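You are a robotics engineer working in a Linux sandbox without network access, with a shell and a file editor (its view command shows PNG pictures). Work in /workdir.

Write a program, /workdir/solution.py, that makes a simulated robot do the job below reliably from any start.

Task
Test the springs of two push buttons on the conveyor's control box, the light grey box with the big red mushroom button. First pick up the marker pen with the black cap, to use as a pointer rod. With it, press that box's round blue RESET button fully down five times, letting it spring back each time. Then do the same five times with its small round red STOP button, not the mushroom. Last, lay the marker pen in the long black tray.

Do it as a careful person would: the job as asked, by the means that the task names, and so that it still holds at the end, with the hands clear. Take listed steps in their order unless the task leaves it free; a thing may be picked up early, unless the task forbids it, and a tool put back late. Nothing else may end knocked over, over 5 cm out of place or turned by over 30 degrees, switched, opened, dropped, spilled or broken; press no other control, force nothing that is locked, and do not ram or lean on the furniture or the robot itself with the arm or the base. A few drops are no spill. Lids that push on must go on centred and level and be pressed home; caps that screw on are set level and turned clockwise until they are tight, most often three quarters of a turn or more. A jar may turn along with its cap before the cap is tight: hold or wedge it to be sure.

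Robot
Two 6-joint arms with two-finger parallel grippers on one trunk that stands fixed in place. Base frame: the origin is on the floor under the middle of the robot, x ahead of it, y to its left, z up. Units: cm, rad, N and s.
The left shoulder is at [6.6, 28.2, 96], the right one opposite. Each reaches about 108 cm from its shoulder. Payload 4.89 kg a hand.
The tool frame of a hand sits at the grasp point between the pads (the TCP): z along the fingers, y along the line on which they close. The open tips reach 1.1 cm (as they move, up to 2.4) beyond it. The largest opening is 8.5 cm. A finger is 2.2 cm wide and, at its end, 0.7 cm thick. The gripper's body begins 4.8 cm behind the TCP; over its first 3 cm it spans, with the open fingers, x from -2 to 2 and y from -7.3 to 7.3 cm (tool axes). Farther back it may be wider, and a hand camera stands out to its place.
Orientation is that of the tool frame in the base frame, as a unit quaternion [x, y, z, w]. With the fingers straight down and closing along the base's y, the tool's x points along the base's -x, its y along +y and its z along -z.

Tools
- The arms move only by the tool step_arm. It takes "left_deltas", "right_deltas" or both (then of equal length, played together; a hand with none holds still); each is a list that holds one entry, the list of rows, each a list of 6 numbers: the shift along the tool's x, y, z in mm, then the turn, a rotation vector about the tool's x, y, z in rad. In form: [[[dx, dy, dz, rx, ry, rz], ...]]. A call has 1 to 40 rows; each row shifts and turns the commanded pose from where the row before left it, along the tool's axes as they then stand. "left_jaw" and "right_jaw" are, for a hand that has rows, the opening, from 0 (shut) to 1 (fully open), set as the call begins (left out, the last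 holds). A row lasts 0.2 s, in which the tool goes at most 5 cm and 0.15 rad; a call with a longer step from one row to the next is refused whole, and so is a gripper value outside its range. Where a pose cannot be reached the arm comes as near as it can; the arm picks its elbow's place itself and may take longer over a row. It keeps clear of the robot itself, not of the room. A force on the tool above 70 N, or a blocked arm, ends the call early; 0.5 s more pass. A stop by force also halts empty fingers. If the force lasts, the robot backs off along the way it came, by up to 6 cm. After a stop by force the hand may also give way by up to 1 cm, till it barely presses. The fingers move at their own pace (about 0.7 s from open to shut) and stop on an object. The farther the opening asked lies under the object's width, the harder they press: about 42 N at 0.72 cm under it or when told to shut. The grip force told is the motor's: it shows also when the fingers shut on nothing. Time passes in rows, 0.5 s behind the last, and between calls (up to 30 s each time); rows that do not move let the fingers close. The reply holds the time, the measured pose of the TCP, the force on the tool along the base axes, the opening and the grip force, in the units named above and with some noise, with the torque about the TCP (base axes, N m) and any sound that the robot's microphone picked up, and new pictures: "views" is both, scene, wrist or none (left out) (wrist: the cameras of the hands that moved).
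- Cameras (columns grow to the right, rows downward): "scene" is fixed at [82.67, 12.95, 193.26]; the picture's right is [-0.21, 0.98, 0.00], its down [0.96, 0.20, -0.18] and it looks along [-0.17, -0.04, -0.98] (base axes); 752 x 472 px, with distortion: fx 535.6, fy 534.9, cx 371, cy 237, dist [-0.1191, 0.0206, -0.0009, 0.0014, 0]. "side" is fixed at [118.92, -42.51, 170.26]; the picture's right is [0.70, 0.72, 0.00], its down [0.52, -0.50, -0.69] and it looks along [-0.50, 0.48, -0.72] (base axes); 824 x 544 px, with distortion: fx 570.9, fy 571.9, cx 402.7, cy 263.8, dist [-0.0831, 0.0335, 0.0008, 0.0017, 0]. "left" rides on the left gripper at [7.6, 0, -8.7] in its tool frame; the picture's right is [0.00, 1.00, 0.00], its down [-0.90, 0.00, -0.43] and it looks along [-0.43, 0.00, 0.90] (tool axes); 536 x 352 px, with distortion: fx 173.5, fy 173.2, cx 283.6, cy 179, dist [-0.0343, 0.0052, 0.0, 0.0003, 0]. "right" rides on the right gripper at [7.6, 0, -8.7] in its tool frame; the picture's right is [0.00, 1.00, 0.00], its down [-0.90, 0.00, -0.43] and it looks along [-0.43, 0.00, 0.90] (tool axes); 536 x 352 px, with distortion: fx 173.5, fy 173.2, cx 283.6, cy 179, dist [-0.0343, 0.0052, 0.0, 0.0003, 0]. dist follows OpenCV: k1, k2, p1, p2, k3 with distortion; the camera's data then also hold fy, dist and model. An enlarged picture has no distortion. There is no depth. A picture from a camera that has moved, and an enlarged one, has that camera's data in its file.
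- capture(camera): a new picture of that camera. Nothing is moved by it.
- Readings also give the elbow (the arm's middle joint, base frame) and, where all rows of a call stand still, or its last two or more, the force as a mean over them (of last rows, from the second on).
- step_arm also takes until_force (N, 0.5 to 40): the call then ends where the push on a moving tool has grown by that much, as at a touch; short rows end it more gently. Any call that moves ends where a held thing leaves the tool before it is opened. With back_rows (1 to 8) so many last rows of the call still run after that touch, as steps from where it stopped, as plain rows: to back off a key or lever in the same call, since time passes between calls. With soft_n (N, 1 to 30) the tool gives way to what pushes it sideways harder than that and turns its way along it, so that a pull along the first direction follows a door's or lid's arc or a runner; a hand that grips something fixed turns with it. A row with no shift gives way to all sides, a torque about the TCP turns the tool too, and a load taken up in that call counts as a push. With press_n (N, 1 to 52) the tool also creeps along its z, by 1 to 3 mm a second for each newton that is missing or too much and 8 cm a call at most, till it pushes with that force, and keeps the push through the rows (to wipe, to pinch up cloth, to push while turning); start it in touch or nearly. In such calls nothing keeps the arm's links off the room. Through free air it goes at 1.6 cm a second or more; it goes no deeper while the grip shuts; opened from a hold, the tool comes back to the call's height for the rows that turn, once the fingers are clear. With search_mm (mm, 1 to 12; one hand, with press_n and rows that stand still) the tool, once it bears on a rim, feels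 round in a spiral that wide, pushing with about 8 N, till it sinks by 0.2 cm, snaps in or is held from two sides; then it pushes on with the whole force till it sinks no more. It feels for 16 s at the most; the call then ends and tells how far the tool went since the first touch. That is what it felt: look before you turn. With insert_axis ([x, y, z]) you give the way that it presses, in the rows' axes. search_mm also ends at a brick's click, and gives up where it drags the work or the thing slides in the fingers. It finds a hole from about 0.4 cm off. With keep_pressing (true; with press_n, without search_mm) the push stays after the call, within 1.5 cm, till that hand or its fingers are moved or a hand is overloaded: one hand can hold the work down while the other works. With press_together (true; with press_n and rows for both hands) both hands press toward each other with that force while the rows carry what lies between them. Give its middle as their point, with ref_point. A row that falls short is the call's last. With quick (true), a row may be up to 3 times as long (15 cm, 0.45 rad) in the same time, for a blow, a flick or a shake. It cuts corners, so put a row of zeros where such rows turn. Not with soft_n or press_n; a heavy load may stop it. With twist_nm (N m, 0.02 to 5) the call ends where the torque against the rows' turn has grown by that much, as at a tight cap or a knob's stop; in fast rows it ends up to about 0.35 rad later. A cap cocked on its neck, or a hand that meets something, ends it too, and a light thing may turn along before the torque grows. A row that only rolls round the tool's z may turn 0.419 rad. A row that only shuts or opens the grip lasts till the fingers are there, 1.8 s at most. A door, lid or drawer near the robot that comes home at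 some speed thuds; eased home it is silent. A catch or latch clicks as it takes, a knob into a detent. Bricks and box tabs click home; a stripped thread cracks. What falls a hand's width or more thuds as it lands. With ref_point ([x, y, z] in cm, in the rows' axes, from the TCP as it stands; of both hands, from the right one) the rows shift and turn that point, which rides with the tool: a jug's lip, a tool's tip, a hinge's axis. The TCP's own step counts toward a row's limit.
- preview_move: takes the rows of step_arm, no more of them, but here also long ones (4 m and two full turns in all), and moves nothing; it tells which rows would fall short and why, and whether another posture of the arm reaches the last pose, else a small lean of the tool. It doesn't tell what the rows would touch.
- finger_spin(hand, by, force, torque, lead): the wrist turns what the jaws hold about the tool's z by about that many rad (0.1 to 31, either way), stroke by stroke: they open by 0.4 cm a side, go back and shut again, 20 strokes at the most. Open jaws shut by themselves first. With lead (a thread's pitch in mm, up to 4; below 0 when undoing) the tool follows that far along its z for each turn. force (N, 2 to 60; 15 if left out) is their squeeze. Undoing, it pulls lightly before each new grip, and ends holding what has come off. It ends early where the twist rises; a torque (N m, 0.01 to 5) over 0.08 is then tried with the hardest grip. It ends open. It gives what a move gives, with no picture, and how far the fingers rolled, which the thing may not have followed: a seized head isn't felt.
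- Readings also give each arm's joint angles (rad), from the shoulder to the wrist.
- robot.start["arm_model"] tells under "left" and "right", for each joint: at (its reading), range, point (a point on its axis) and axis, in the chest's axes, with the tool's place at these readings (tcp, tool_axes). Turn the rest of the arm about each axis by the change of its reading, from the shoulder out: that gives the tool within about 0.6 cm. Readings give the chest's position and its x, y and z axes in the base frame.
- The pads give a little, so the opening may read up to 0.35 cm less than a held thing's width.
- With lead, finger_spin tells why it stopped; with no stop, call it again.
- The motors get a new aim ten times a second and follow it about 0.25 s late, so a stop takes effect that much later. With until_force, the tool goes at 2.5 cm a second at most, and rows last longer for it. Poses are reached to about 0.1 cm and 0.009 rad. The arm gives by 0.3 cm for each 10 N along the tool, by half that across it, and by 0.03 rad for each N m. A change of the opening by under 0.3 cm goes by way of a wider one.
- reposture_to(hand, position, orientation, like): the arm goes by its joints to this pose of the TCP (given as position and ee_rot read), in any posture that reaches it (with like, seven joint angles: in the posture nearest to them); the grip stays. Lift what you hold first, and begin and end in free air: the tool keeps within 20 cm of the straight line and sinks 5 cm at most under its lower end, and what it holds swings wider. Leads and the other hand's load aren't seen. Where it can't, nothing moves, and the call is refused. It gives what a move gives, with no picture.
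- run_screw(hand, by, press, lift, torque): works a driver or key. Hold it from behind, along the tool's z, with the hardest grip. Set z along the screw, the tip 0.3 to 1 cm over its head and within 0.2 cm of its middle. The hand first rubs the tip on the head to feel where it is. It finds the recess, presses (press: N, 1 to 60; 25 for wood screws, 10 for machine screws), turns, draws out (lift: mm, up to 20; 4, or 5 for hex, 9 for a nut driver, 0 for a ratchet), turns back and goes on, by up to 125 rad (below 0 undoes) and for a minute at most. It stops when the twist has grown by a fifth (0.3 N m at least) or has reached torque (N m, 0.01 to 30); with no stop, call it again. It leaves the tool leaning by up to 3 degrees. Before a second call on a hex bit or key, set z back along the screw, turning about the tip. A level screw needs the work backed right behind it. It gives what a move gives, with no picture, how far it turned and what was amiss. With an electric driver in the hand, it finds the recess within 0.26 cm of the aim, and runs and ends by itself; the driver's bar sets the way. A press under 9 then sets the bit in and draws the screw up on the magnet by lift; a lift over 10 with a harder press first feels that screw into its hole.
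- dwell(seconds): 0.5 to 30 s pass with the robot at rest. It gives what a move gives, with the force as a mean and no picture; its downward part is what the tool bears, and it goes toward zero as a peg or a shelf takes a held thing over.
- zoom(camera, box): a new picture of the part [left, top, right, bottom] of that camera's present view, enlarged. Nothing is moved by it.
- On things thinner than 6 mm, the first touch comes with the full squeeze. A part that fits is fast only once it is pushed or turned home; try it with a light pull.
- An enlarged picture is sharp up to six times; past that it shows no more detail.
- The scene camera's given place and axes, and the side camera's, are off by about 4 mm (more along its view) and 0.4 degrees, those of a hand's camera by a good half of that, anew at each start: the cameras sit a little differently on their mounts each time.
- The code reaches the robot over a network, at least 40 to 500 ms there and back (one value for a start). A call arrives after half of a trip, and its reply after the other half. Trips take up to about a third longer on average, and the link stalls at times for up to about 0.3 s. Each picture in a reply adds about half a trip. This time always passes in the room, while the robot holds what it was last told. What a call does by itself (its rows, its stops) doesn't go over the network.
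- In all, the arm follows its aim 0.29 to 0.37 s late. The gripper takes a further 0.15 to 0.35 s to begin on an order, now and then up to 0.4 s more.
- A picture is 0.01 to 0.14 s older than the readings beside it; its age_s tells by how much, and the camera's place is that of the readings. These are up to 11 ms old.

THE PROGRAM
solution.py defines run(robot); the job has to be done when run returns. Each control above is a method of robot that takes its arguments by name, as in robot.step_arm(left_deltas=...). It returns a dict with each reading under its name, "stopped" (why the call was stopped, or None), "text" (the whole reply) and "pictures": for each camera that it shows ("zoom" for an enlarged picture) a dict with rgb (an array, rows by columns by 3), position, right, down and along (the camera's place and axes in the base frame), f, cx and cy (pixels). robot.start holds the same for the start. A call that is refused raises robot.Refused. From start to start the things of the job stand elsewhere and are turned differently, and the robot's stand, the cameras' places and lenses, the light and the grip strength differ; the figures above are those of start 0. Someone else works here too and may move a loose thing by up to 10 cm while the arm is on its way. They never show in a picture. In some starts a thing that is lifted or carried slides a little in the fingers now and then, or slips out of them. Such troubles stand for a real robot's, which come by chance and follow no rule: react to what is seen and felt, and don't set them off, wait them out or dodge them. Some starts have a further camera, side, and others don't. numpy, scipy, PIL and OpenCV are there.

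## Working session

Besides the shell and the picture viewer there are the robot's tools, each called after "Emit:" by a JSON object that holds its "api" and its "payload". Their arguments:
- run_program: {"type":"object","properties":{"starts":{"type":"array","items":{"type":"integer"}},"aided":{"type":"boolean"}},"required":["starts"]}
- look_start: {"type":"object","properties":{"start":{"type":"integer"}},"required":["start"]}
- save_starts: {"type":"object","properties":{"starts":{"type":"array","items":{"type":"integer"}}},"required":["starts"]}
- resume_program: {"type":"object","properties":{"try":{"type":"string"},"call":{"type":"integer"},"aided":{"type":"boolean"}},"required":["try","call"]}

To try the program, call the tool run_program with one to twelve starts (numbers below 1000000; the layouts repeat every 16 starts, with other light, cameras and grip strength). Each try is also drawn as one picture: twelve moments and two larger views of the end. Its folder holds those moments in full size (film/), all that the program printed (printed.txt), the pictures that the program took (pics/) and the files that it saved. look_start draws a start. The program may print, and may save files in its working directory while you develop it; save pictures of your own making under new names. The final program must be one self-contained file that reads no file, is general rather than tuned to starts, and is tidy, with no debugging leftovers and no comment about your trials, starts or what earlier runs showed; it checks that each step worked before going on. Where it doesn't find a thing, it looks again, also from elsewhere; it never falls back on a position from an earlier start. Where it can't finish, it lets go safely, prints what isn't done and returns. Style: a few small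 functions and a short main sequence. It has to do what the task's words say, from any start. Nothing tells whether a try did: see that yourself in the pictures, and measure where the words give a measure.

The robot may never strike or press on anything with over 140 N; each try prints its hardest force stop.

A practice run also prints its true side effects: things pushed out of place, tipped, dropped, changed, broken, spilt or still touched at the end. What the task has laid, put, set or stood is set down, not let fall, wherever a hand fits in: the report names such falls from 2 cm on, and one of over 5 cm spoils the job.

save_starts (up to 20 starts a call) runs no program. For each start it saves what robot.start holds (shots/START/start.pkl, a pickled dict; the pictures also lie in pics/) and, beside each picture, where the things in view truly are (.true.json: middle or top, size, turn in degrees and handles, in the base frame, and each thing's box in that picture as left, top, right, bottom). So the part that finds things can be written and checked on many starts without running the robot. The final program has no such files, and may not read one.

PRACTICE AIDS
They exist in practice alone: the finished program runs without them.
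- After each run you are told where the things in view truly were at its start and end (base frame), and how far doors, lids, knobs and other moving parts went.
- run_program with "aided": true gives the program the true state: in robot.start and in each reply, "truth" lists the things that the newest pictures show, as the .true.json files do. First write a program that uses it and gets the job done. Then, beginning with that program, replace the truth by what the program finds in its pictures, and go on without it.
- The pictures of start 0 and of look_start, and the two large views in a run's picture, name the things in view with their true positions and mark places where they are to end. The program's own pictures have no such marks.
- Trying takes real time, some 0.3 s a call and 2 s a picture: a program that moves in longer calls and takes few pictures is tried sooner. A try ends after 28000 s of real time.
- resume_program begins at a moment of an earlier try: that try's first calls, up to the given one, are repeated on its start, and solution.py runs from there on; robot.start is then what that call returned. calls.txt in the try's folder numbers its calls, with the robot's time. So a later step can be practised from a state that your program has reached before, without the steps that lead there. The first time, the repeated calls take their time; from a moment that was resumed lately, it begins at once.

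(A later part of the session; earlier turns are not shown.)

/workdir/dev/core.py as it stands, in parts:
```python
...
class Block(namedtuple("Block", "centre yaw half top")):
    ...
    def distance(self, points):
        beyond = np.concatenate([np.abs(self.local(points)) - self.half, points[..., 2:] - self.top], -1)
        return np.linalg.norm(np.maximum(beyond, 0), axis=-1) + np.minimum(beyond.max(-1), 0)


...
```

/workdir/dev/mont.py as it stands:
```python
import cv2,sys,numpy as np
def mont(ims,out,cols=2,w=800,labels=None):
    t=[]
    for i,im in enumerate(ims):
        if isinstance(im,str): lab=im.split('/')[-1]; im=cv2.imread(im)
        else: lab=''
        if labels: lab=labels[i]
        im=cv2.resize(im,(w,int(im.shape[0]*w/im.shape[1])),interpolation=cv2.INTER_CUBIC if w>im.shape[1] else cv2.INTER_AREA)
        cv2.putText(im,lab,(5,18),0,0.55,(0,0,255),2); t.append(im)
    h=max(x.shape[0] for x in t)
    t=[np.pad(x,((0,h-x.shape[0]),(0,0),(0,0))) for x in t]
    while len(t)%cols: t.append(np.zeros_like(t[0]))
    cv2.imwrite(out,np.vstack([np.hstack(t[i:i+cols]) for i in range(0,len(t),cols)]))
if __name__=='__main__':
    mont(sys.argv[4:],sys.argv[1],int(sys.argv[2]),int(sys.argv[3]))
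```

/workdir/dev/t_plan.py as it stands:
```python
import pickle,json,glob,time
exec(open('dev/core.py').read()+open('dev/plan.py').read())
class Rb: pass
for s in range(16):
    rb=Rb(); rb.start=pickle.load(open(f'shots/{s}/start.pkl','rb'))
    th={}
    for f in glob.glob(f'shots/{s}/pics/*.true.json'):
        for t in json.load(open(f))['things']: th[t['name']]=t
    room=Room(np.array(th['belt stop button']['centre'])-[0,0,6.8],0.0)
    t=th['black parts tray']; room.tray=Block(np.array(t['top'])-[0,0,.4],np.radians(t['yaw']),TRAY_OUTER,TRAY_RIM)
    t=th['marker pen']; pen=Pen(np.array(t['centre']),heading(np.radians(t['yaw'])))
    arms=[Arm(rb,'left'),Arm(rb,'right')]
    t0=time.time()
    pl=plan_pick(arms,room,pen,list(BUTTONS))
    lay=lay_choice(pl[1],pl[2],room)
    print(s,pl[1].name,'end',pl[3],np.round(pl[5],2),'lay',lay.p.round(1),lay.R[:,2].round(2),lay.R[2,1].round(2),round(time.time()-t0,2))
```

Emit:
{"api": "run_program", "payload": {"starts": [1,2,4], "aided": true}}

```text
start 1: the program ran to its end; ended at 144 s after 46 calls; force stops 0; side effects: marker is still touched; picture: runs/005_start1/film.png
truly, at the start (base frame, cm): marker pen middle [64.7, 20.6, 80.9], turned -145.0 degrees; reset button middle [91.2, 16.0, 86.8], slid to -0.0 (shut 0.0, open 0.4); belt stop button middle [84.0, 16.0, 86.8], slid to -0.0 (shut 0.0, open 0.4); black parts tray top [63.6, -16.2, 80.4], turned 79.0 degrees; parts tray middle [63.6, -16.2, 81.1], turned 79.0 degrees; main switch middle [84.5, 28.5, 87.4], turned to 90.0 degrees (shut 0.0, open 90.0); kitchen scale tare button middle [81.4, 39.5, 81.9], slid to -0.0 (shut 0.0, open 0.2); belt start button middle [84.0, 21.5, 86.8], slid to -0.0 (shut 0.0, open 0.4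); radio module middle [68.0, -41.5, 81.5], turned -90.0 degrees
truly, at the end (base frame, cm): marker pen middle [63.3, -19.3, 87.1], turned -89.0 degrees; reset button middle [91.2, 16.0, 86.8], slid to -0.0 (shut 0.0, open 0.4); belt stop button middle [84.0, 16.0, 86.8], slid to -0.0 (shut 0.0, open 0.4); black parts tray top [63.6, -16.2, 80.4], turned 79.0 degrees; parts tray middle [63.6, -16.2, 81.1], turned 79.0 degrees; radio module middle [68.0, -41.5, 81.5], turned -90.0 degrees; belt direction switch middle [82.8, 10.0, 88.6], turned to -25.0 degrees (shut -25.0, open 25.0); shuttle switch middle [90.3, 10.0, 88.6], turned to -25.0 degrees (shut -25.0, open 25.0); belt start button middle [84.0, 21.5, 86.8], slid to -0.0 (shut 0.0, open 0.4)
truly, parts that move: reset button slides from 0 (shut) to 4 (open) mm: -0 at the start, -0 to -0 on the way, -0 at the end; belt stop button slides from 0 (shut) to 4 (open) mm: -0 at the start, -0 to -0 on the way, -0 at the end; main switch turns from 0 (shut) to 90 (open) degrees: 90 at the start, 90 to 90 on the way, 90 at the end; kitchen scale tare button slides from 0 (shut) to 2 (open) mm: -0 at the start, -0 to -0 on the way, -0 at the end; belt start button slides from 0 (shut) to 4 (open) mm: -0 at the start, -0 to -0 on the way, -0 at the end; belt direction switch turns from -25 (shut) to 25 (open) degrees: -25 at the start, -25 to -25 on the way, -25 at the end; belt speed dial turns from 0 (shut) to 180 (open) degrees: 90 at the start, 90 to 90 on the way, 90 at the end; shuttle switch turns from -25 (shut) to 25 (open) degrees: -25 at the start, -25 to -25 on the way, -25 at the end

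start 2: the program ran to its end; ended at 89 s after 29 calls; force stops 0; side effects: marker is still touched; picture: runs/005_start2/film.png
truly, at the start (base frame, cm): marker pen middle [47.8, 2.3, 80.9], turned 69.0 degrees; reset button middle [86.2, 21.0, 86.8], slid to -0.0 (shut 0.0, open 0.4); belt stop button middle [79.0, 21.0, 86.8], slid to -0.0 (shut 0.0, open 0.4); black parts tray top [76.4, -19.7, 80.4], turned 119.0 degrees; main switch middle [79.5, 33.5, 87.4], turned to 90.0 degrees (shut 0.0, open 90.0); belt start button middle [79.0, 26.5, 86.8], slid to -0.0 (shut 0.0, open 0.4); kitchen scale tare button middle [76.4, 44.5, 81.9], slid to -0.0 (shut 0.0, open 0.2); belt direction switch middle [77.8, 15.0, 88.6], turned to -25.0 degrees (shut -25.0, open 25.0)
truly, at the end (base frame, cm): marker pen middle [77.8, -22.4, 87.3], turned -73.0 degrees; reset button middle [86.2, 21.0, 86.8], slid to -0.0 (shut 0.0, open 0.4); belt stop button middle [79.0, 21.0, 86.8], slid to -0.0 (shut 0.0, open 0.4); black parts tray top [76.4, -19.7, 80.4], turned 119.0 degrees; parts tray middle [76.4, -19.7, 81.1], turned 119.0 degrees; radio module middle [106.5, -17.0, 91.5], turned -84.0 degrees; radio module middle [52.8, -40.0, 81.5], turned -90.0 degrees; firmware button middle [78.5, -54.5, 83.3], slid to -0.0 (shut 0.0, open 0.4); belt direction switch middle [77.8, 15.0, 88.6], turned to -25.0 degrees (shut -25.0, open 25.0); circuit board middle [102.5, -48.5, 86.1], turned -90.0 degrees; shuttle switch middle [85.3, 15.0, 88.6], turned to -25.0 degrees (shut -25.0, open 25.0); board rack middle [105.0, -48.5, 83.0], turned -90.0 degrees; circuit board middle [106.0, -48.5, 86.1], turned -90.0 degrees; radio module middle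 [116.0, -5.0, 91.5], turned -104.0 degrees; circuit board middle [109.5, -48.5, 86.1], turned -90.0 degrees
truly, parts that move: reset button slides from 0 (shut) to 4 (open) mm: -0 at the start, -0 to -0 on the way, -0 at the end; belt stop button slides from 0 (shut) to 4 (open) mm: -0 at the start, -0 to -0 on the way, -0 at the end; main switch turns from 0 (shut) to 90 (open) degrees: 90 at the start, 90 to 90 on the way, 90 at the end; belt start button slides from 0 (shut) to 4 (open) mm: -0 at the start, -0 to -0 on the way, -0 at the end; kitchen scale tare button slides from 0 (shut) to 2 (open) mm: -0 at the start, -0 to -0 on the way, -0 at the end; belt direction switch turns from -25 (shut) to 25 (open) degrees: -25 at the start, -25 to -25 on the way, -25 at the end; shuttle switch turns from -25 (shut) to 25 (open) degrees: -25 at the start, -25 to -25 on the way, -25 at the end; belt speed dial turns from 0 (shut) to 180 (open) degrees: 90 at the start, 90 to 90 on the way, 90 at the end

start 4: the program crashed; ended at 79 s after 24 calls; force stops 1, the hardest at 81 N; side effects: marker is still touched; picture: runs/005_start4/film.png
truly, at the start (base frame, cm): marker pen middle [62.9, -0.9, 80.9], turned -19.0 degrees; reset button middle [81.2, 11.0, 86.8], slid to -0.0 (shut 0.0, open 0.4); belt stop button middle [74.0, 11.0, 86.8], slid to -0.0 (shut 0.0, open 0.4); black parts tray top [78.6, -15.6, 80.4], turned -167.0 degrees; main switch middle [74.5, 23.5, 87.4], turned to 90.0 degrees (shut 0.0, open 90.0); belt start button middle [74.0, 16.5, 86.8], slid to -0.0 (shut 0.0, open 0.4); belt direction switch middle [72.8, 5.0, 88.6], turned to -25.0 degrees (shut -25.0, open 25.0); kitchen scale tare button middle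 [71.4, 34.5, 81.9], slid to -0.0 (shut 0.0, open 0.2); belt speed dial middle [81.2, 16.5, 87.2], turned to 90.0 degrees (shut 0.0, open 180.0); emergency stop button middle [83.5, 23.5, 88.9], slid to 0.0 (shut 0.0, open 0.8); shuttle switch middle [80.3, 5.0, 88.6], turned to -25.0 degrees (shut -25.0, open 25.0)
truly, at the end (base frame, cm): marker pen middle [73.5, -6.0, 89.3], turned -27.0 degrees; reset button middle [81.2, 11.0, 86.8], slid to -0.0 (shut 0.0, open 0.4); belt stop button middle [74.0, 11.0, 86.8], slid to -0.0 (shut 0.0, open 0.4); black parts tray top [78.6, -15.6, 80.4], turned -167.0 degrees; parts tray middle [78.6, -15.6, 81.1], turned -167.0 degrees; shuttle switch middle [80.3, 5.0, 88.6], turned to -25.0 degrees (shut -25.0, open 25.0); belt direction switch middle [72.8, 5.0, 88.6], turned to -25.0 degrees (shut -25.0, open 25.0); belt speed dial middle [81.2, 16.5, 87.2], turned to 90.0 degrees (shut 0.0, open 180.0); belt start button middle [74.0, 16.5, 86.8], slid to -0.0 (shut 0.0, open 0.4); radio module middle [101.5, -27.0, 91.5], turned -84.0 degrees; radio module middle [111.0, -15.0, 91.5], turned -104.0 degrees; main switch middle [74.5, 23.5, 87.4], turned to 90.0 degrees (shut 0.0, open 90.0); emergency stop button middle [83.5, 23.5, 88.9], slid to 0.0 (shut 0.0, open 0.8); print button middle [105.4, 10.5, 89.7], slid to -0.0 (shut 0.0, open 0.4); label printer middle [108.5, 10.5, 84.5], turned -90.0 degrees; label roll middle [112.6, 10.5, 86.2], turned -90.0 degrees
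truly, parts that move: reset button slides from 0 (shut) to 4 (open) mm: -0 at the start, -0 to -0 on the way, -0 at the end; belt stop button slides from 0 (shut) to 4 (open) mm: -0 at the start, -0 to -0 on the way, -0 at the end; main switch turns from 0 (shut) to 90 (open) degrees: 90 at the start, 90 to 90 on the way, 90 at the end; belt start button slides from 0 (shut) to 4 (open) mm: -0 at the start, -0 to -0 on the way, -0 at the end; belt direction switch turns from -25 (shut) to 25 (open) degrees: -25 at the start, -25 to -25 on the way, -25 at the end; kitchen scale tare button slides from 0 (shut) to 2 (open) mm: -0 at the start, -0 to -0 on the way, -0 at the end; belt speed dial turns from 0 (shut) to 180 (open) degrees: 90 at the start, 90 to 90 on the way, 90 at the end; emergency stop button slides from 0 (shut) to 8 (open) mm: 0 at the start, 0 to 0 on the way, 0 at the end
Traceback (most recent call last):
  File "solution.py", line 355, in run
    arm.travel(room,c.p+6*UP,c.R); show(arm,'tray',1)
    ~~~~~~~~~~^^^^^^^^^^^^^^^^^^^
  File "solution.py", line 239, in travel
    raise Failed(f"the {self.name} arm did not get to {p.round()}: {stopped}")
<run_path>.Failed: the right arm did not get to [ 82. -14.  89.]: stopped in row 28 (right hand): the force on the tool passed its limit at 81 N (the readings are from after the stop); the commanded pose is now the measured one
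```

```bash
cd /workdir; for d in runs/005_*; do echo == $d; cat $d/log.txt; done
```

```text
== runs/005_start1
pre      17.9 [65.59 21.25 87.7 ] w 3.99 0.1 pen -145.0 0 [80.0, 81.8] in [-3.57 -0.    5.89]  
shut     27.9 [65.34 21.05 82.68] w 1.68 35.3 pen -161.0 18 [79.7, 82.0] in [4.67 1.81 6.21]  
lift     30.1 [65.4  20.97 85.66] w 1.52 35.8 pen -161.0 16 [81.5, 84.8] in [4.25 1.92 6.73]  
wait     35.4 [65.4  20.97 85.64] w 1.52 36.0 pen -161.0 16 [81.5, 84.8] in [4.2  1.92 6.79]  
wait     40.7 [65.4  20.97 85.64] w 1.52 36.1 pen -161.0 16 [81.5, 84.8] in [4.2  1.92 6.79]  
lift2    42.8 [65.37 21.13 93.63] w 1.52 35.7 pen -161.0 16 [89.4, 92.8] in [4.21 1.85 6.79]  
DROPPED  46.5 [65.38 21.14 93.62] w 0.0 28.7 pen -179.0 162 [79.6, 82.1] in [ 1.81  1.57 18.04]  stopped in row 14 (left hand): the held thing left the tool; the commanded pose is now the measured one
ht_elbow: [-3.76, -29.79, 135.3]
left joints allow a turn about the tool's z of: [3.491, -2.443]
chest position: [-0.0, -0.02, 96.0]
chest axes: [[1.0, 0.0, 0.0], [0.0, 1.0, 0.0], [0.0, 0.0, 1.0]]
stopped in row 14 (left hand): the held thing left the tool; the commanded pose is now the measured one
after    48.9 [ 65.42  21.26 101.7 ] w 0.0 29.1 pen -179.0 162 [79.6, 82.1] in [-3.28  1.51 24.32]  
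pre      63.5 [55.14 15.07 87.88] w 4.01 0.0 pen -179.0 162 [79.6, 82.1] in [-3.51 -0.02  6.16]  
shut     74.6 [54.71 14.94 82.63] w 1.7 35.5 pen -179.0 163 [79.7, 82.1] in [-0.48 -0.12  1.85]  
lift     76.9 [54.66 14.89 85.64] w 1.7 36.0 pen -179.0 163 [82.7, 85.2] in [-0.53 -0.17  1.83]  
wait     82.4 [54.66 14.89 85.63] w 1.7 35.7 pen -179.0 163 [82.7, 85.2] in [-0.52 -0.17  1.82]  
wait     87.8 [54.66 14.89 85.63] w 1.7 35.6 pen -179.0 163 [82.7, 85.2] in [-0.52 -0.17  1.82]  
lift2    89.9 [54.69 14.92 93.69] w 1.7 36.3 pen -179.0 163 [90.7, 93.2] in [-0.54 -0.1   1.88]  
wait     95.3 [54.7  14.91 93.67] w 1.7 35.3 pen -179.0 163 [90.7, 93.2] in [-0.59 -0.09  1.81]  
wait     100.6 [54.7  14.91 93.67] w 1.7 36.3 pen -179.0 163 [90.7, 93.2] in [-0.59 -0.09  1.81]  
over     105.6 [89.34 15.85 97.5 ] w 1.7 35.5 pen -171.0 91 [90.0, 103.5] in [-0.52 -0.15  1.86]  
wait     111.7 [89.34 15.85 97.51] w 1.7 35.8 pen -172.0 91 [90.0, 103.5] in [-0.51 -0.15  1.87]  
wait     117.0 [89.34 15.85 97.51] w 1.7 36.0 pen -173.0 91 [90.0, 103.5] in [-0.51 -0.15  1.87]  
wait     122.3 [89.34 15.85 97.51] w 1.7 35.6 pen -174.0 91 [90.0, 103.5] in [-0.51 -0.15  1.87]  
over     125.0 [82.31 16.08 97.57] w 1.7 35.7 pen -180.0 91 [89.8, 103.3] in [-0.27 -0.18  1.98]  
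tray     131.9 [ 63.14 -18.3   88.78] w 1.7 35.9 pen -89.0 162 [85.8, 88.4] in [-0.3  -0.15  1.93]  
wait     137.8 [ 63.13 -18.31  88.77] w 1.7 35.5 pen -89.0 162 [85.8, 88.4] in [-0.31 -0.16  1.92]  
wait     143.2 [ 63.13 -18.31  88.77] w 1.7 35.8 pen -89.0 162 [85.8, 88.4] in [-0.31 -0.16  1.92]  
== runs/005_start2
pre      16.9 [47.43  1.64 87.77] w 4.03 0.1 pen 69.0 0 [80.0, 81.8] in [-3.87  0.1   5.72]  
shut     25.6 [47.75  1.62 82.61] w 1.66 21.6 pen 69.0 1 [80.0, 81.8] in [-0.6   0.12  1.74]  
lift     26.9 [47.71  1.63 85.62] w 1.66 22.0 pen 70.0 4 [82.3, 85.0] in [-0.73  0.17  1.9 ]  
wait     31.9 [47.72  1.63 85.62] w 1.66 22.1 pen 70.0 4 [82.4, 85.0] in [-0.73  0.16  1.9 ]  
wait     36.8 [47.72  1.63 85.62] w 1.66 22.0 pen 70.0 4 [82.3, 85.0] in [-0.73  0.16  1.9 ]  
lift2    38.6 [47.71  1.63 93.64] w 1.66 22.2 pen 70.0 4 [90.4, 93.1] in [-0.74  0.16  1.91]  
wait     43.5 [47.7   1.63 93.62] w 1.66 21.5 pen 70.0 4 [90.4, 93.1] in [-0.73  0.17  1.9 ]  
wait     48.5 [47.7   1.63 93.62] w 1.66 22.1 pen 70.0 4 [90.4, 93.1] in [-0.73  0.17  1.9 ]  
over     54.5 [84.54 20.85 97.61] w 1.66 22.3 pen -177.0 87 [90.0, 103.6] in [-0.64  0.16  2.02]  
wait     59.7 [84.53 20.83 97.61] w 1.66 22.3 pen -178.0 87 [90.0, 103.6] in [-0.64  0.18  2.03]  
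wait     64.6 [84.53 20.83 97.61] w 1.66 21.2 pen -178.0 87 [90.0, 103.6] in [-0.64  0.18  2.03]  
wait     69.6 [84.53 20.83 97.61] w 1.66 21.6 pen -178.0 87 [90.0, 103.6] in [-0.64  0.18  2.03]  
over     71.8 [77.16 21.16 97.48] w 1.66 22.1 pen -178.0 86 [89.8, 103.4] in [-0.65  0.13  2.13]  
tray     78.4 [ 77.68 -21.55  89.29] w 1.66 22.2 pen -73.0 2 [86.1, 88.4] in [-0.63  0.14  2.07]  
wait     83.5 [ 77.68 -21.54  89.29] w 1.66 21.8 pen -73.0 2 [86.1, 88.4] in [-0.63  0.15  2.07]  
wait     88.5 [ 77.68 -21.54  89.3 ] w 1.66 22.3 pen -73.0 2 [86.1, 88.4] in [-0.63  0.15  2.08]  
== runs/005_start4
pre      18.4 [61.89 -0.43 87.57] w 3.99 0.1 pen -19.0 0 [80.0, 81.8] in [-3.46  0.13  5.81]  
shut     25.3 [62.37 -0.86 82.64] w 2.09 21.1 pen -25.0 0 [80.0, 81.8] in [-5.47 -0.62 -2.33]  
lift     26.6 [62.47 -0.89 85.61] w 2.09 20.9 pen -24.0 0 [83.0, 84.8] in [-5.44 -0.55 -2.35]  
wait     31.5 [62.45 -0.87 85.64] w 2.09 20.5 pen -24.0 0 [83.0, 84.8] in [-5.44 -0.54 -2.3 ]  
wait     36.4 [62.45 -0.87 85.64] w 2.09 20.7 pen -24.0 0 [83.0, 84.8] in [-5.44 -0.54 -2.3 ]  
lift2    38.1 [62.21 -0.82 93.68] w 2.09 20.6 pen -24.0 0 [91.0, 92.9] in [-5.49 -0.47 -2.3 ]  
wait     43.1 [62.22 -0.82 93.68] w 2.09 21.0 pen -24.0 0 [91.0, 92.9] in [-5.5  -0.47 -2.31]  
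wait     48.1 [62.22 -0.82 93.68] w 2.09 20.6 pen -24.0 0 [91.0, 92.9] in [-5.5  -0.47 -2.31]  
over     55.2 [79.64 11.09 97.52] w 2.09 20.8 pen 93.0 90 [96.4, 110.0] in [-5.48 -0.47 -2.31]  
wait     60.3 [79.63 11.09 97.52] w 2.09 20.7 pen 93.0 90 [96.4, 110.0] in [-5.49 -0.47 -2.31]  
wait     65.2 [79.63 11.09 97.52] w 2.09 20.6 pen 93.0 90 [96.4, 110.0] in [-5.49 -0.47 -2.31]  
wait     70.2 [79.63 11.09 97.52] w 2.09 20.7 pen 93.0 90 [96.4, 110.0] in [-5.49 -0.47 -2.31]  
over     72.4 [72.37 11.12 97.62] w 2.09 20.6 pen 89.0 90 [96.5, 110.1] in [-5.47 -0.43 -2.31]  
```

```bash
cd /workdir; sed -i 's/points\[..., 2:\] - self.top\]/points[..., 2:] - self.centre[2] - self.top]/' dev/core.py; grep -n "self.top" dev/core.py; python3 dev/t_plan.py; python3 dev/mont.py pics/a.png 5 360 runs/005_start1/pics/*zoom.png runs/005_start2/pics/*zoom.png runs/005_start4/pics/*zoom.png
```

```text
68:        beyond = np.concatenate([np.abs(self.local(points)) - self.half, points[..., 2:] - self.centre[2] - self.top], -1)
0 left end 1 [ 1.    1.    1.07 40.  ] lay [ 82.8 -18.   83.1] [ 0.27 -0.58 -0.77] 0.0 3.0
1 left end 1 [ 1.    1.    1.07 40.  ] lay [ 63.  -18.3  83.1] [ 0.01 -0.64 -0.77] 0.0 2.97
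2 left end 1 [ 1.    1.    1.07 40.  ] lay [ 76.2 -18.9  83.1] [ 0.19 -0.61 -0.77] 0.0 2.77
3 right end 1 [ 1.    0.98  1.07 40.  ] lay [ 95.7 -15.3  95.9] [ 0.28  0.58 -0.77] 0.0 1.84
4 right end 1 [ 1.    1.    0.85 40.  ] lay [ 73.4 -16.1  83.1] [ 0.51  0.39 -0.77] 0.0 2.76
5 left end -1 [ 0.83  1.    1.07 47.  ] lay [ 73.4 -18.4  83. ] [-0.26 -0.68 -0.68] 0.0 3.07
6 left end 1 [ 1.    1.    1.07 40.  ] lay [ 62.4 -22.6  83.1] [ 0.64 -0.01 -0.77] 0.0 2.23
7 left end 1 [ 1.    1.    1.07 40.  ] lay [ 83.6 -11.2  83.1] [ 0.12 -0.63 -0.77] 0.0 2.2
8 left end 1 [ 1.    1.    1.05 40.  ] lay [74.4 -4.1 83.1] [ 0.27 -0.58 -0.77] 0.0 2.32
9 right end 1 [ 1.    1.    1.07 40.  ] lay [ 95.3 -19.6  96. ] [ 0.6  -0.24 -0.77] 0.0 1.31
10 right end 1 [ 1.    0.98  1.07 40.  ] lay [54.8  1.8 83.1] [-0.63  0.12 -0.77] 0.0 1.84
11 left end 1 [ 1.    1.    0.94 40.  ] lay [84.9 -8.3 83. ] [ 0.37 -0.55 -0.75] -0.21 1.8
12 right end 1 [ 1.    1.    0.72 40.  ] lay [75.2 -7.  83.1] [ 0.32 -0.56 -0.77] 0.0 1.85
13 left end 1 [ 1.    1.    1.05 40.  ] lay [ 74.5 -19.4  83.1] [ 0.29 -0.57 -0.77] 0.0 1.83
14 left end 1 [ 1.    1.    1.07 40.  ] lay [ 67.4 -23.4  83.1] [-0.18 -0.62 -0.77] 0.0 1.86
15 left end 1 [ 1.    1.    0.77 40.  ] lay [ 85.  -16.3  83.1] [ 0.33 -0.55 -0.77] 0.0 2.26
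```

View /workdir/pics/a.png

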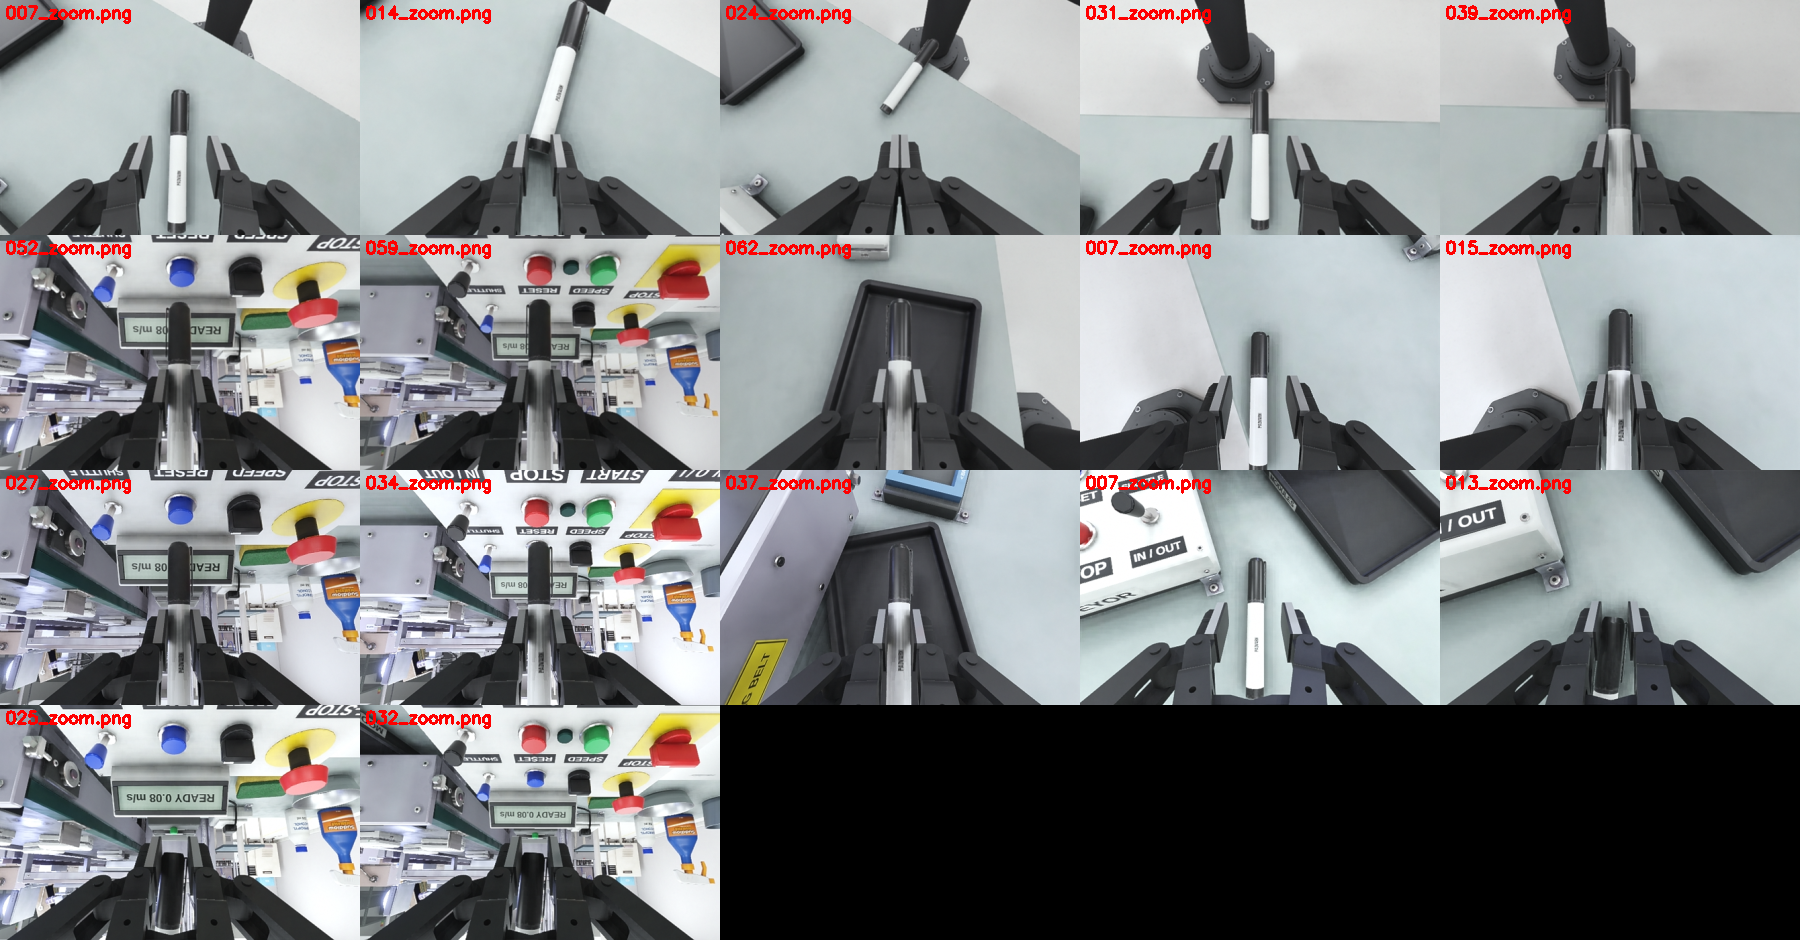

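Emit:
{"api": "save_starts", "payload": {"starts": [20,21,22,23,24,25,26,27,28,29,30,31,32,33,34,35,36,37,38,39]}}

```text
shots/20: start.pkl, pics/000_scene.true.json, pics/000_right.true.json, pics/000_left.true.json, pics/000_side.true.json
shots/21: start.pkl, pics/000_scene.true.json, pics/000_right.true.json, pics/000_left.true.json, pics/000_side.true.json
shots/22: start.pkl, pics/000_scene.true.json, pics/000_right.true.json, pics/000_left.true.json, pics/000_side.true.json
shots/23: start.pkl, pics/000_scene.true.json, pics/000_right.true.json, pics/000_left.true.json, pics/000_side.true.json
shots/24: start.pkl, pics/000_scene.true.json, pics/000_right.true.json, pics/000_left.true.json, pics/000_side.true.json
shots/25: start.pkl, pics/000_scene.true.json, pics/000_right.true.json, pics/000_left.true.json, pics/000_side.true.json
shots/26: start.pkl, pics/000_scene.true.json, pics/000_right.true.json, pics/000_left.true.json, pics/000_side.true.json
shots/27: start.pkl, pics/000_scene.true.json, pics/000_right.true.json, pics/000_left.true.json, pics/000_side.true.json
shots/28: start.pkl, pics/000_scene.true.json, pics/000_right.true.json, pics/000_left.true.json, pics/000_side.true.json
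shots/29: start.pkl, pics/000_scene.true.json, pics/000_right.true.json, pics/000_left.true.json, pics/000_side.true.json
shots/30: start.pkl, pics/000_scene.true.json, pics/000_right.true.json, pics/000_left.true.json, pics/000_side.true.json
shots/31: start.pkl, pics/000_scene.true.json, pics/000_right.true.json, pics/000_left.true.json, pics/000_side.true.json
shots/32: start.pkl, pics/000_scene.true.json, pics/000_right.true.json, pics/000_left.true.json, pics/000_side.true.json
shots/33: start.pkl, pics/000_scene.true.json, pics/000_right.true.json, pics/000_left.true.json, pics/000_side.true.json
shots/34: start.pkl, pics/000_scene.true.json, pics/000_right.true.json, pics/000_left.true.json, pics/000_side.true.json
shots/35: start.pkl, pics/000_scene.true.json, pics/000_right.true.json, pics/000_left.true.json, pics/000_side.true.json
shots/36: start.pkl, pics/000_scene.true.json, pics/000_right.true.json, pics/000_left.true.json, pics/000_side.true.json
shots/37: start.pkl, pics/000_scene.true.json, pics/000_right.true.json, pics/000_left.true.json, pics/000_side.true.json
shots/38: start.pkl, pics/000_scene.true.json, pics/000_right.true.json, pics/000_left.true.json, pics/000_side.true.json
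shots/39: start.pkl, pics/000_scene.true.json, pics/000_right.true.json, pics/000_left.true.json, pics/000_side.true.json
```

Emit:
{"api": "save_starts", "payload": {"starts": [40,41,42,43,44,45,46,47,48,49,50,51,52,53,54,55,56,57,58,59]}}

```text
shots/40: start.pkl, pics/000_scene.true.json, pics/000_right.true.json, pics/000_left.true.json, pics/000_side.true.json
shots/41: start.pkl, pics/000_scene.true.json, pics/000_right.true.json, pics/000_left.true.json, pics/000_side.true.json
shots/42: start.pkl, pics/000_scene.true.json, pics/000_right.true.json, pics/000_left.true.json, pics/000_side.true.json
shots/43: start.pkl, pics/000_scene.true.json, pics/000_right.true.json, pics/000_left.true.json, pics/000_side.true.json
shots/44: start.pkl, pics/000_scene.true.json, pics/000_right.true.json, pics/000_left.true.json, pics/000_side.true.json
shots/45: start.pkl, pics/000_scene.true.json, pics/000_right.true.json, pics/000_left.true.json, pics/000_side.true.json
shots/46: start.pkl, pics/000_scene.true.json, pics/000_right.true.json, pics/000_left.true.json, pics/000_side.true.json
shots/47: start.pkl, pics/000_scene.true.json, pics/000_right.true.json, pics/000_left.true.json, pics/000_side.true.json
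shots/48: start.pkl, pics/000_scene.true.json, pics/000_right.true.json, pics/000_left.true.json, pics/000_side.true.json
shots/49: start.pkl, pics/000_scene.true.json, pics/000_right.true.json, pics/000_left.true.json, pics/000_side.true.json
shots/50: start.pkl, pics/000_scene.true.json, pics/000_right.true.json, pics/000_left.true.json, pics/000_side.true.json
shots/51: start.pkl, pics/000_scene.true.json, pics/000_right.true.json, pics/000_left.true.json, pics/000_side.true.json
shots/52: start.pkl, pics/000_scene.true.json, pics/000_right.true.json, pics/000_left.true.json, pics/000_side.true.json
shots/53: start.pkl, pics/000_scene.true.json, pics/000_right.true.json, pics/000_left.true.json, pics/000_side.true.json
shots/54: start.pkl, pics/000_scene.true.json, pics/000_right.true.json, pics/000_left.true.json, pics/000_side.true.json
shots/55: start.pkl, pics/000_scene.true.json, pics/000_right.true.json, pics/000_left.true.json, pics/000_side.true.json
shots/56: start.pkl, pics/000_scene.true.json, pics/000_right.true.json, pics/000_left.true.json, pics/000_side.true.json
shots/57: start.pkl, pics/000_scene.true.json, pics/000_right.true.json, pics/000_left.true.json, pics/000_side.true.json
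shots/58: start.pkl, pics/000_scene.true.json, pics/000_right.true.json, pics/000_left.true.json, pics/000_side.true.json
shots/59: start.pkl, pics/000_scene.true.json, pics/000_right.true.json, pics/000_left.true.json, pics/000_side.true.json
```

Emit:
{"api": "save_starts", "payload": {"starts": [60,61,62,63,64,65,66,67,68,69,70,71,72,73,74,75,76,77,78,79]}}

```text
shots/60: start.pkl, pics/000_scene.true.json, pics/000_right.true.json, pics/000_left.true.json, pics/000_side.true.json
shots/61: start.pkl, pics/000_scene.true.json, pics/000_right.true.json, pics/000_left.true.json, pics/000_side.true.json
shots/62: start.pkl, pics/000_scene.true.json, pics/000_right.true.json, pics/000_left.true.json, pics/000_side.true.json
shots/63: start.pkl, pics/000_scene.true.json, pics/000_right.true.json, pics/000_left.true.json, pics/000_side.true.json
shots/64: start.pkl, pics/000_scene.true.json, pics/000_right.true.json, pics/000_left.true.json, pics/000_side.true.json
shots/65: start.pkl, pics/000_scene.true.json, pics/000_right.true.json, pics/000_left.true.json, pics/000_side.true.json
shots/66: start.pkl, pics/000_scene.true.json, pics/000_right.true.json, pics/000_left.true.json, pics/000_side.true.json
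shots/67: start.pkl, pics/000_scene.true.json, pics/000_right.true.json, pics/000_left.true.json, pics/000_side.true.json
shots/68: start.pkl, pics/000_scene.true.json, pics/000_right.true.json, pics/000_left.true.json, pics/000_side.true.json
shots/69: start.pkl, pics/000_scene.true.json, pics/000_right.true.json, pics/000_left.true.json, pics/000_side.true.json
shots/70: start.pkl, pics/000_scene.true.json, pics/000_right.true.json, pics/000_left.true.json, pics/000_side.true.json
shots/71: start.pkl, pics/000_scene.true.json, pics/000_right.true.json, pics/000_left.true.json, pics/000_side.true.json
shots/72: start.pkl, pics/000_scene.true.json, pics/000_right.true.json, pics/000_left.true.json, pics/000_side.true.json
shots/73: start.pkl, pics/000_scene.true.json, pics/000_right.true.json, pics/000_left.true.json, pics/000_side.true.json
shots/74: start.pkl, pics/000_scene.true.json, pics/000_right.true.json, pics/000_left.true.json, pics/000_side.true.json
shots/75: start.pkl, pics/000_scene.true.json, pics/000_right.true.json, pics/000_left.true.json, pics/000_side.true.json
shots/76: start.pkl, pics/000_scene.true.json, pics/000_right.true.json, pics/000_left.true.json, pics/000_side.true.json
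shots/77: start.pkl, pics/000_scene.true.json, pics/000_right.true.json, pics/000_left.true.json, pics/000_side.true.json
shots/78: start.pkl, pics/000_scene.true.json, pics/000_right.true.json, pics/000_left.true.json, pics/000_side.true.json
shots/79: start.pkl, pics/000_scene.true.json, pics/000_right.true.json, pics/000_left.true.json, pics/000_side.true.json
```

```bash
cd /workdir; python3 - <<'E'
import sys; sys.path.insert(0,'dev')
from mont import mont
import pickle,numpy as np
ims=[];labs=[];st=[]
for s in range(20,80):
    d=pickle.load(open(f'shots/{s}/start.pkl','rb')); p=d['pictures']
    rgb=p['scene']['rgb'].reshape(-1,3); m=np.median(rgb,0)
    st.append((s,m.mean(),m[0]/m[2],p['scene']['f'],p['scene']['position'][2],'side' in p, -p['scene']['along'][2]))
st=np.array(st,float); print(st.min(0).round(2),st.max(0).round(2),st[:,5].mean())
sel=[]
for c in (1,2,3,6):
    o=st[np.argsort(st[:,c]),0].astype(int); sel+=list(o[:2])+(list(o[-2:]) if c<3 else [])
mont([f'shots/{s}/pics/000_scene.png' for s in sel],'pics/a.png',4,450,[str(s) for s in sel])
E
```

```text
[ 20.   158.33   0.89 383.2  179.36   1.     0.88] [ 79.   218.33   1.06 577.   224.81   1.     1.  ] 1.0
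```

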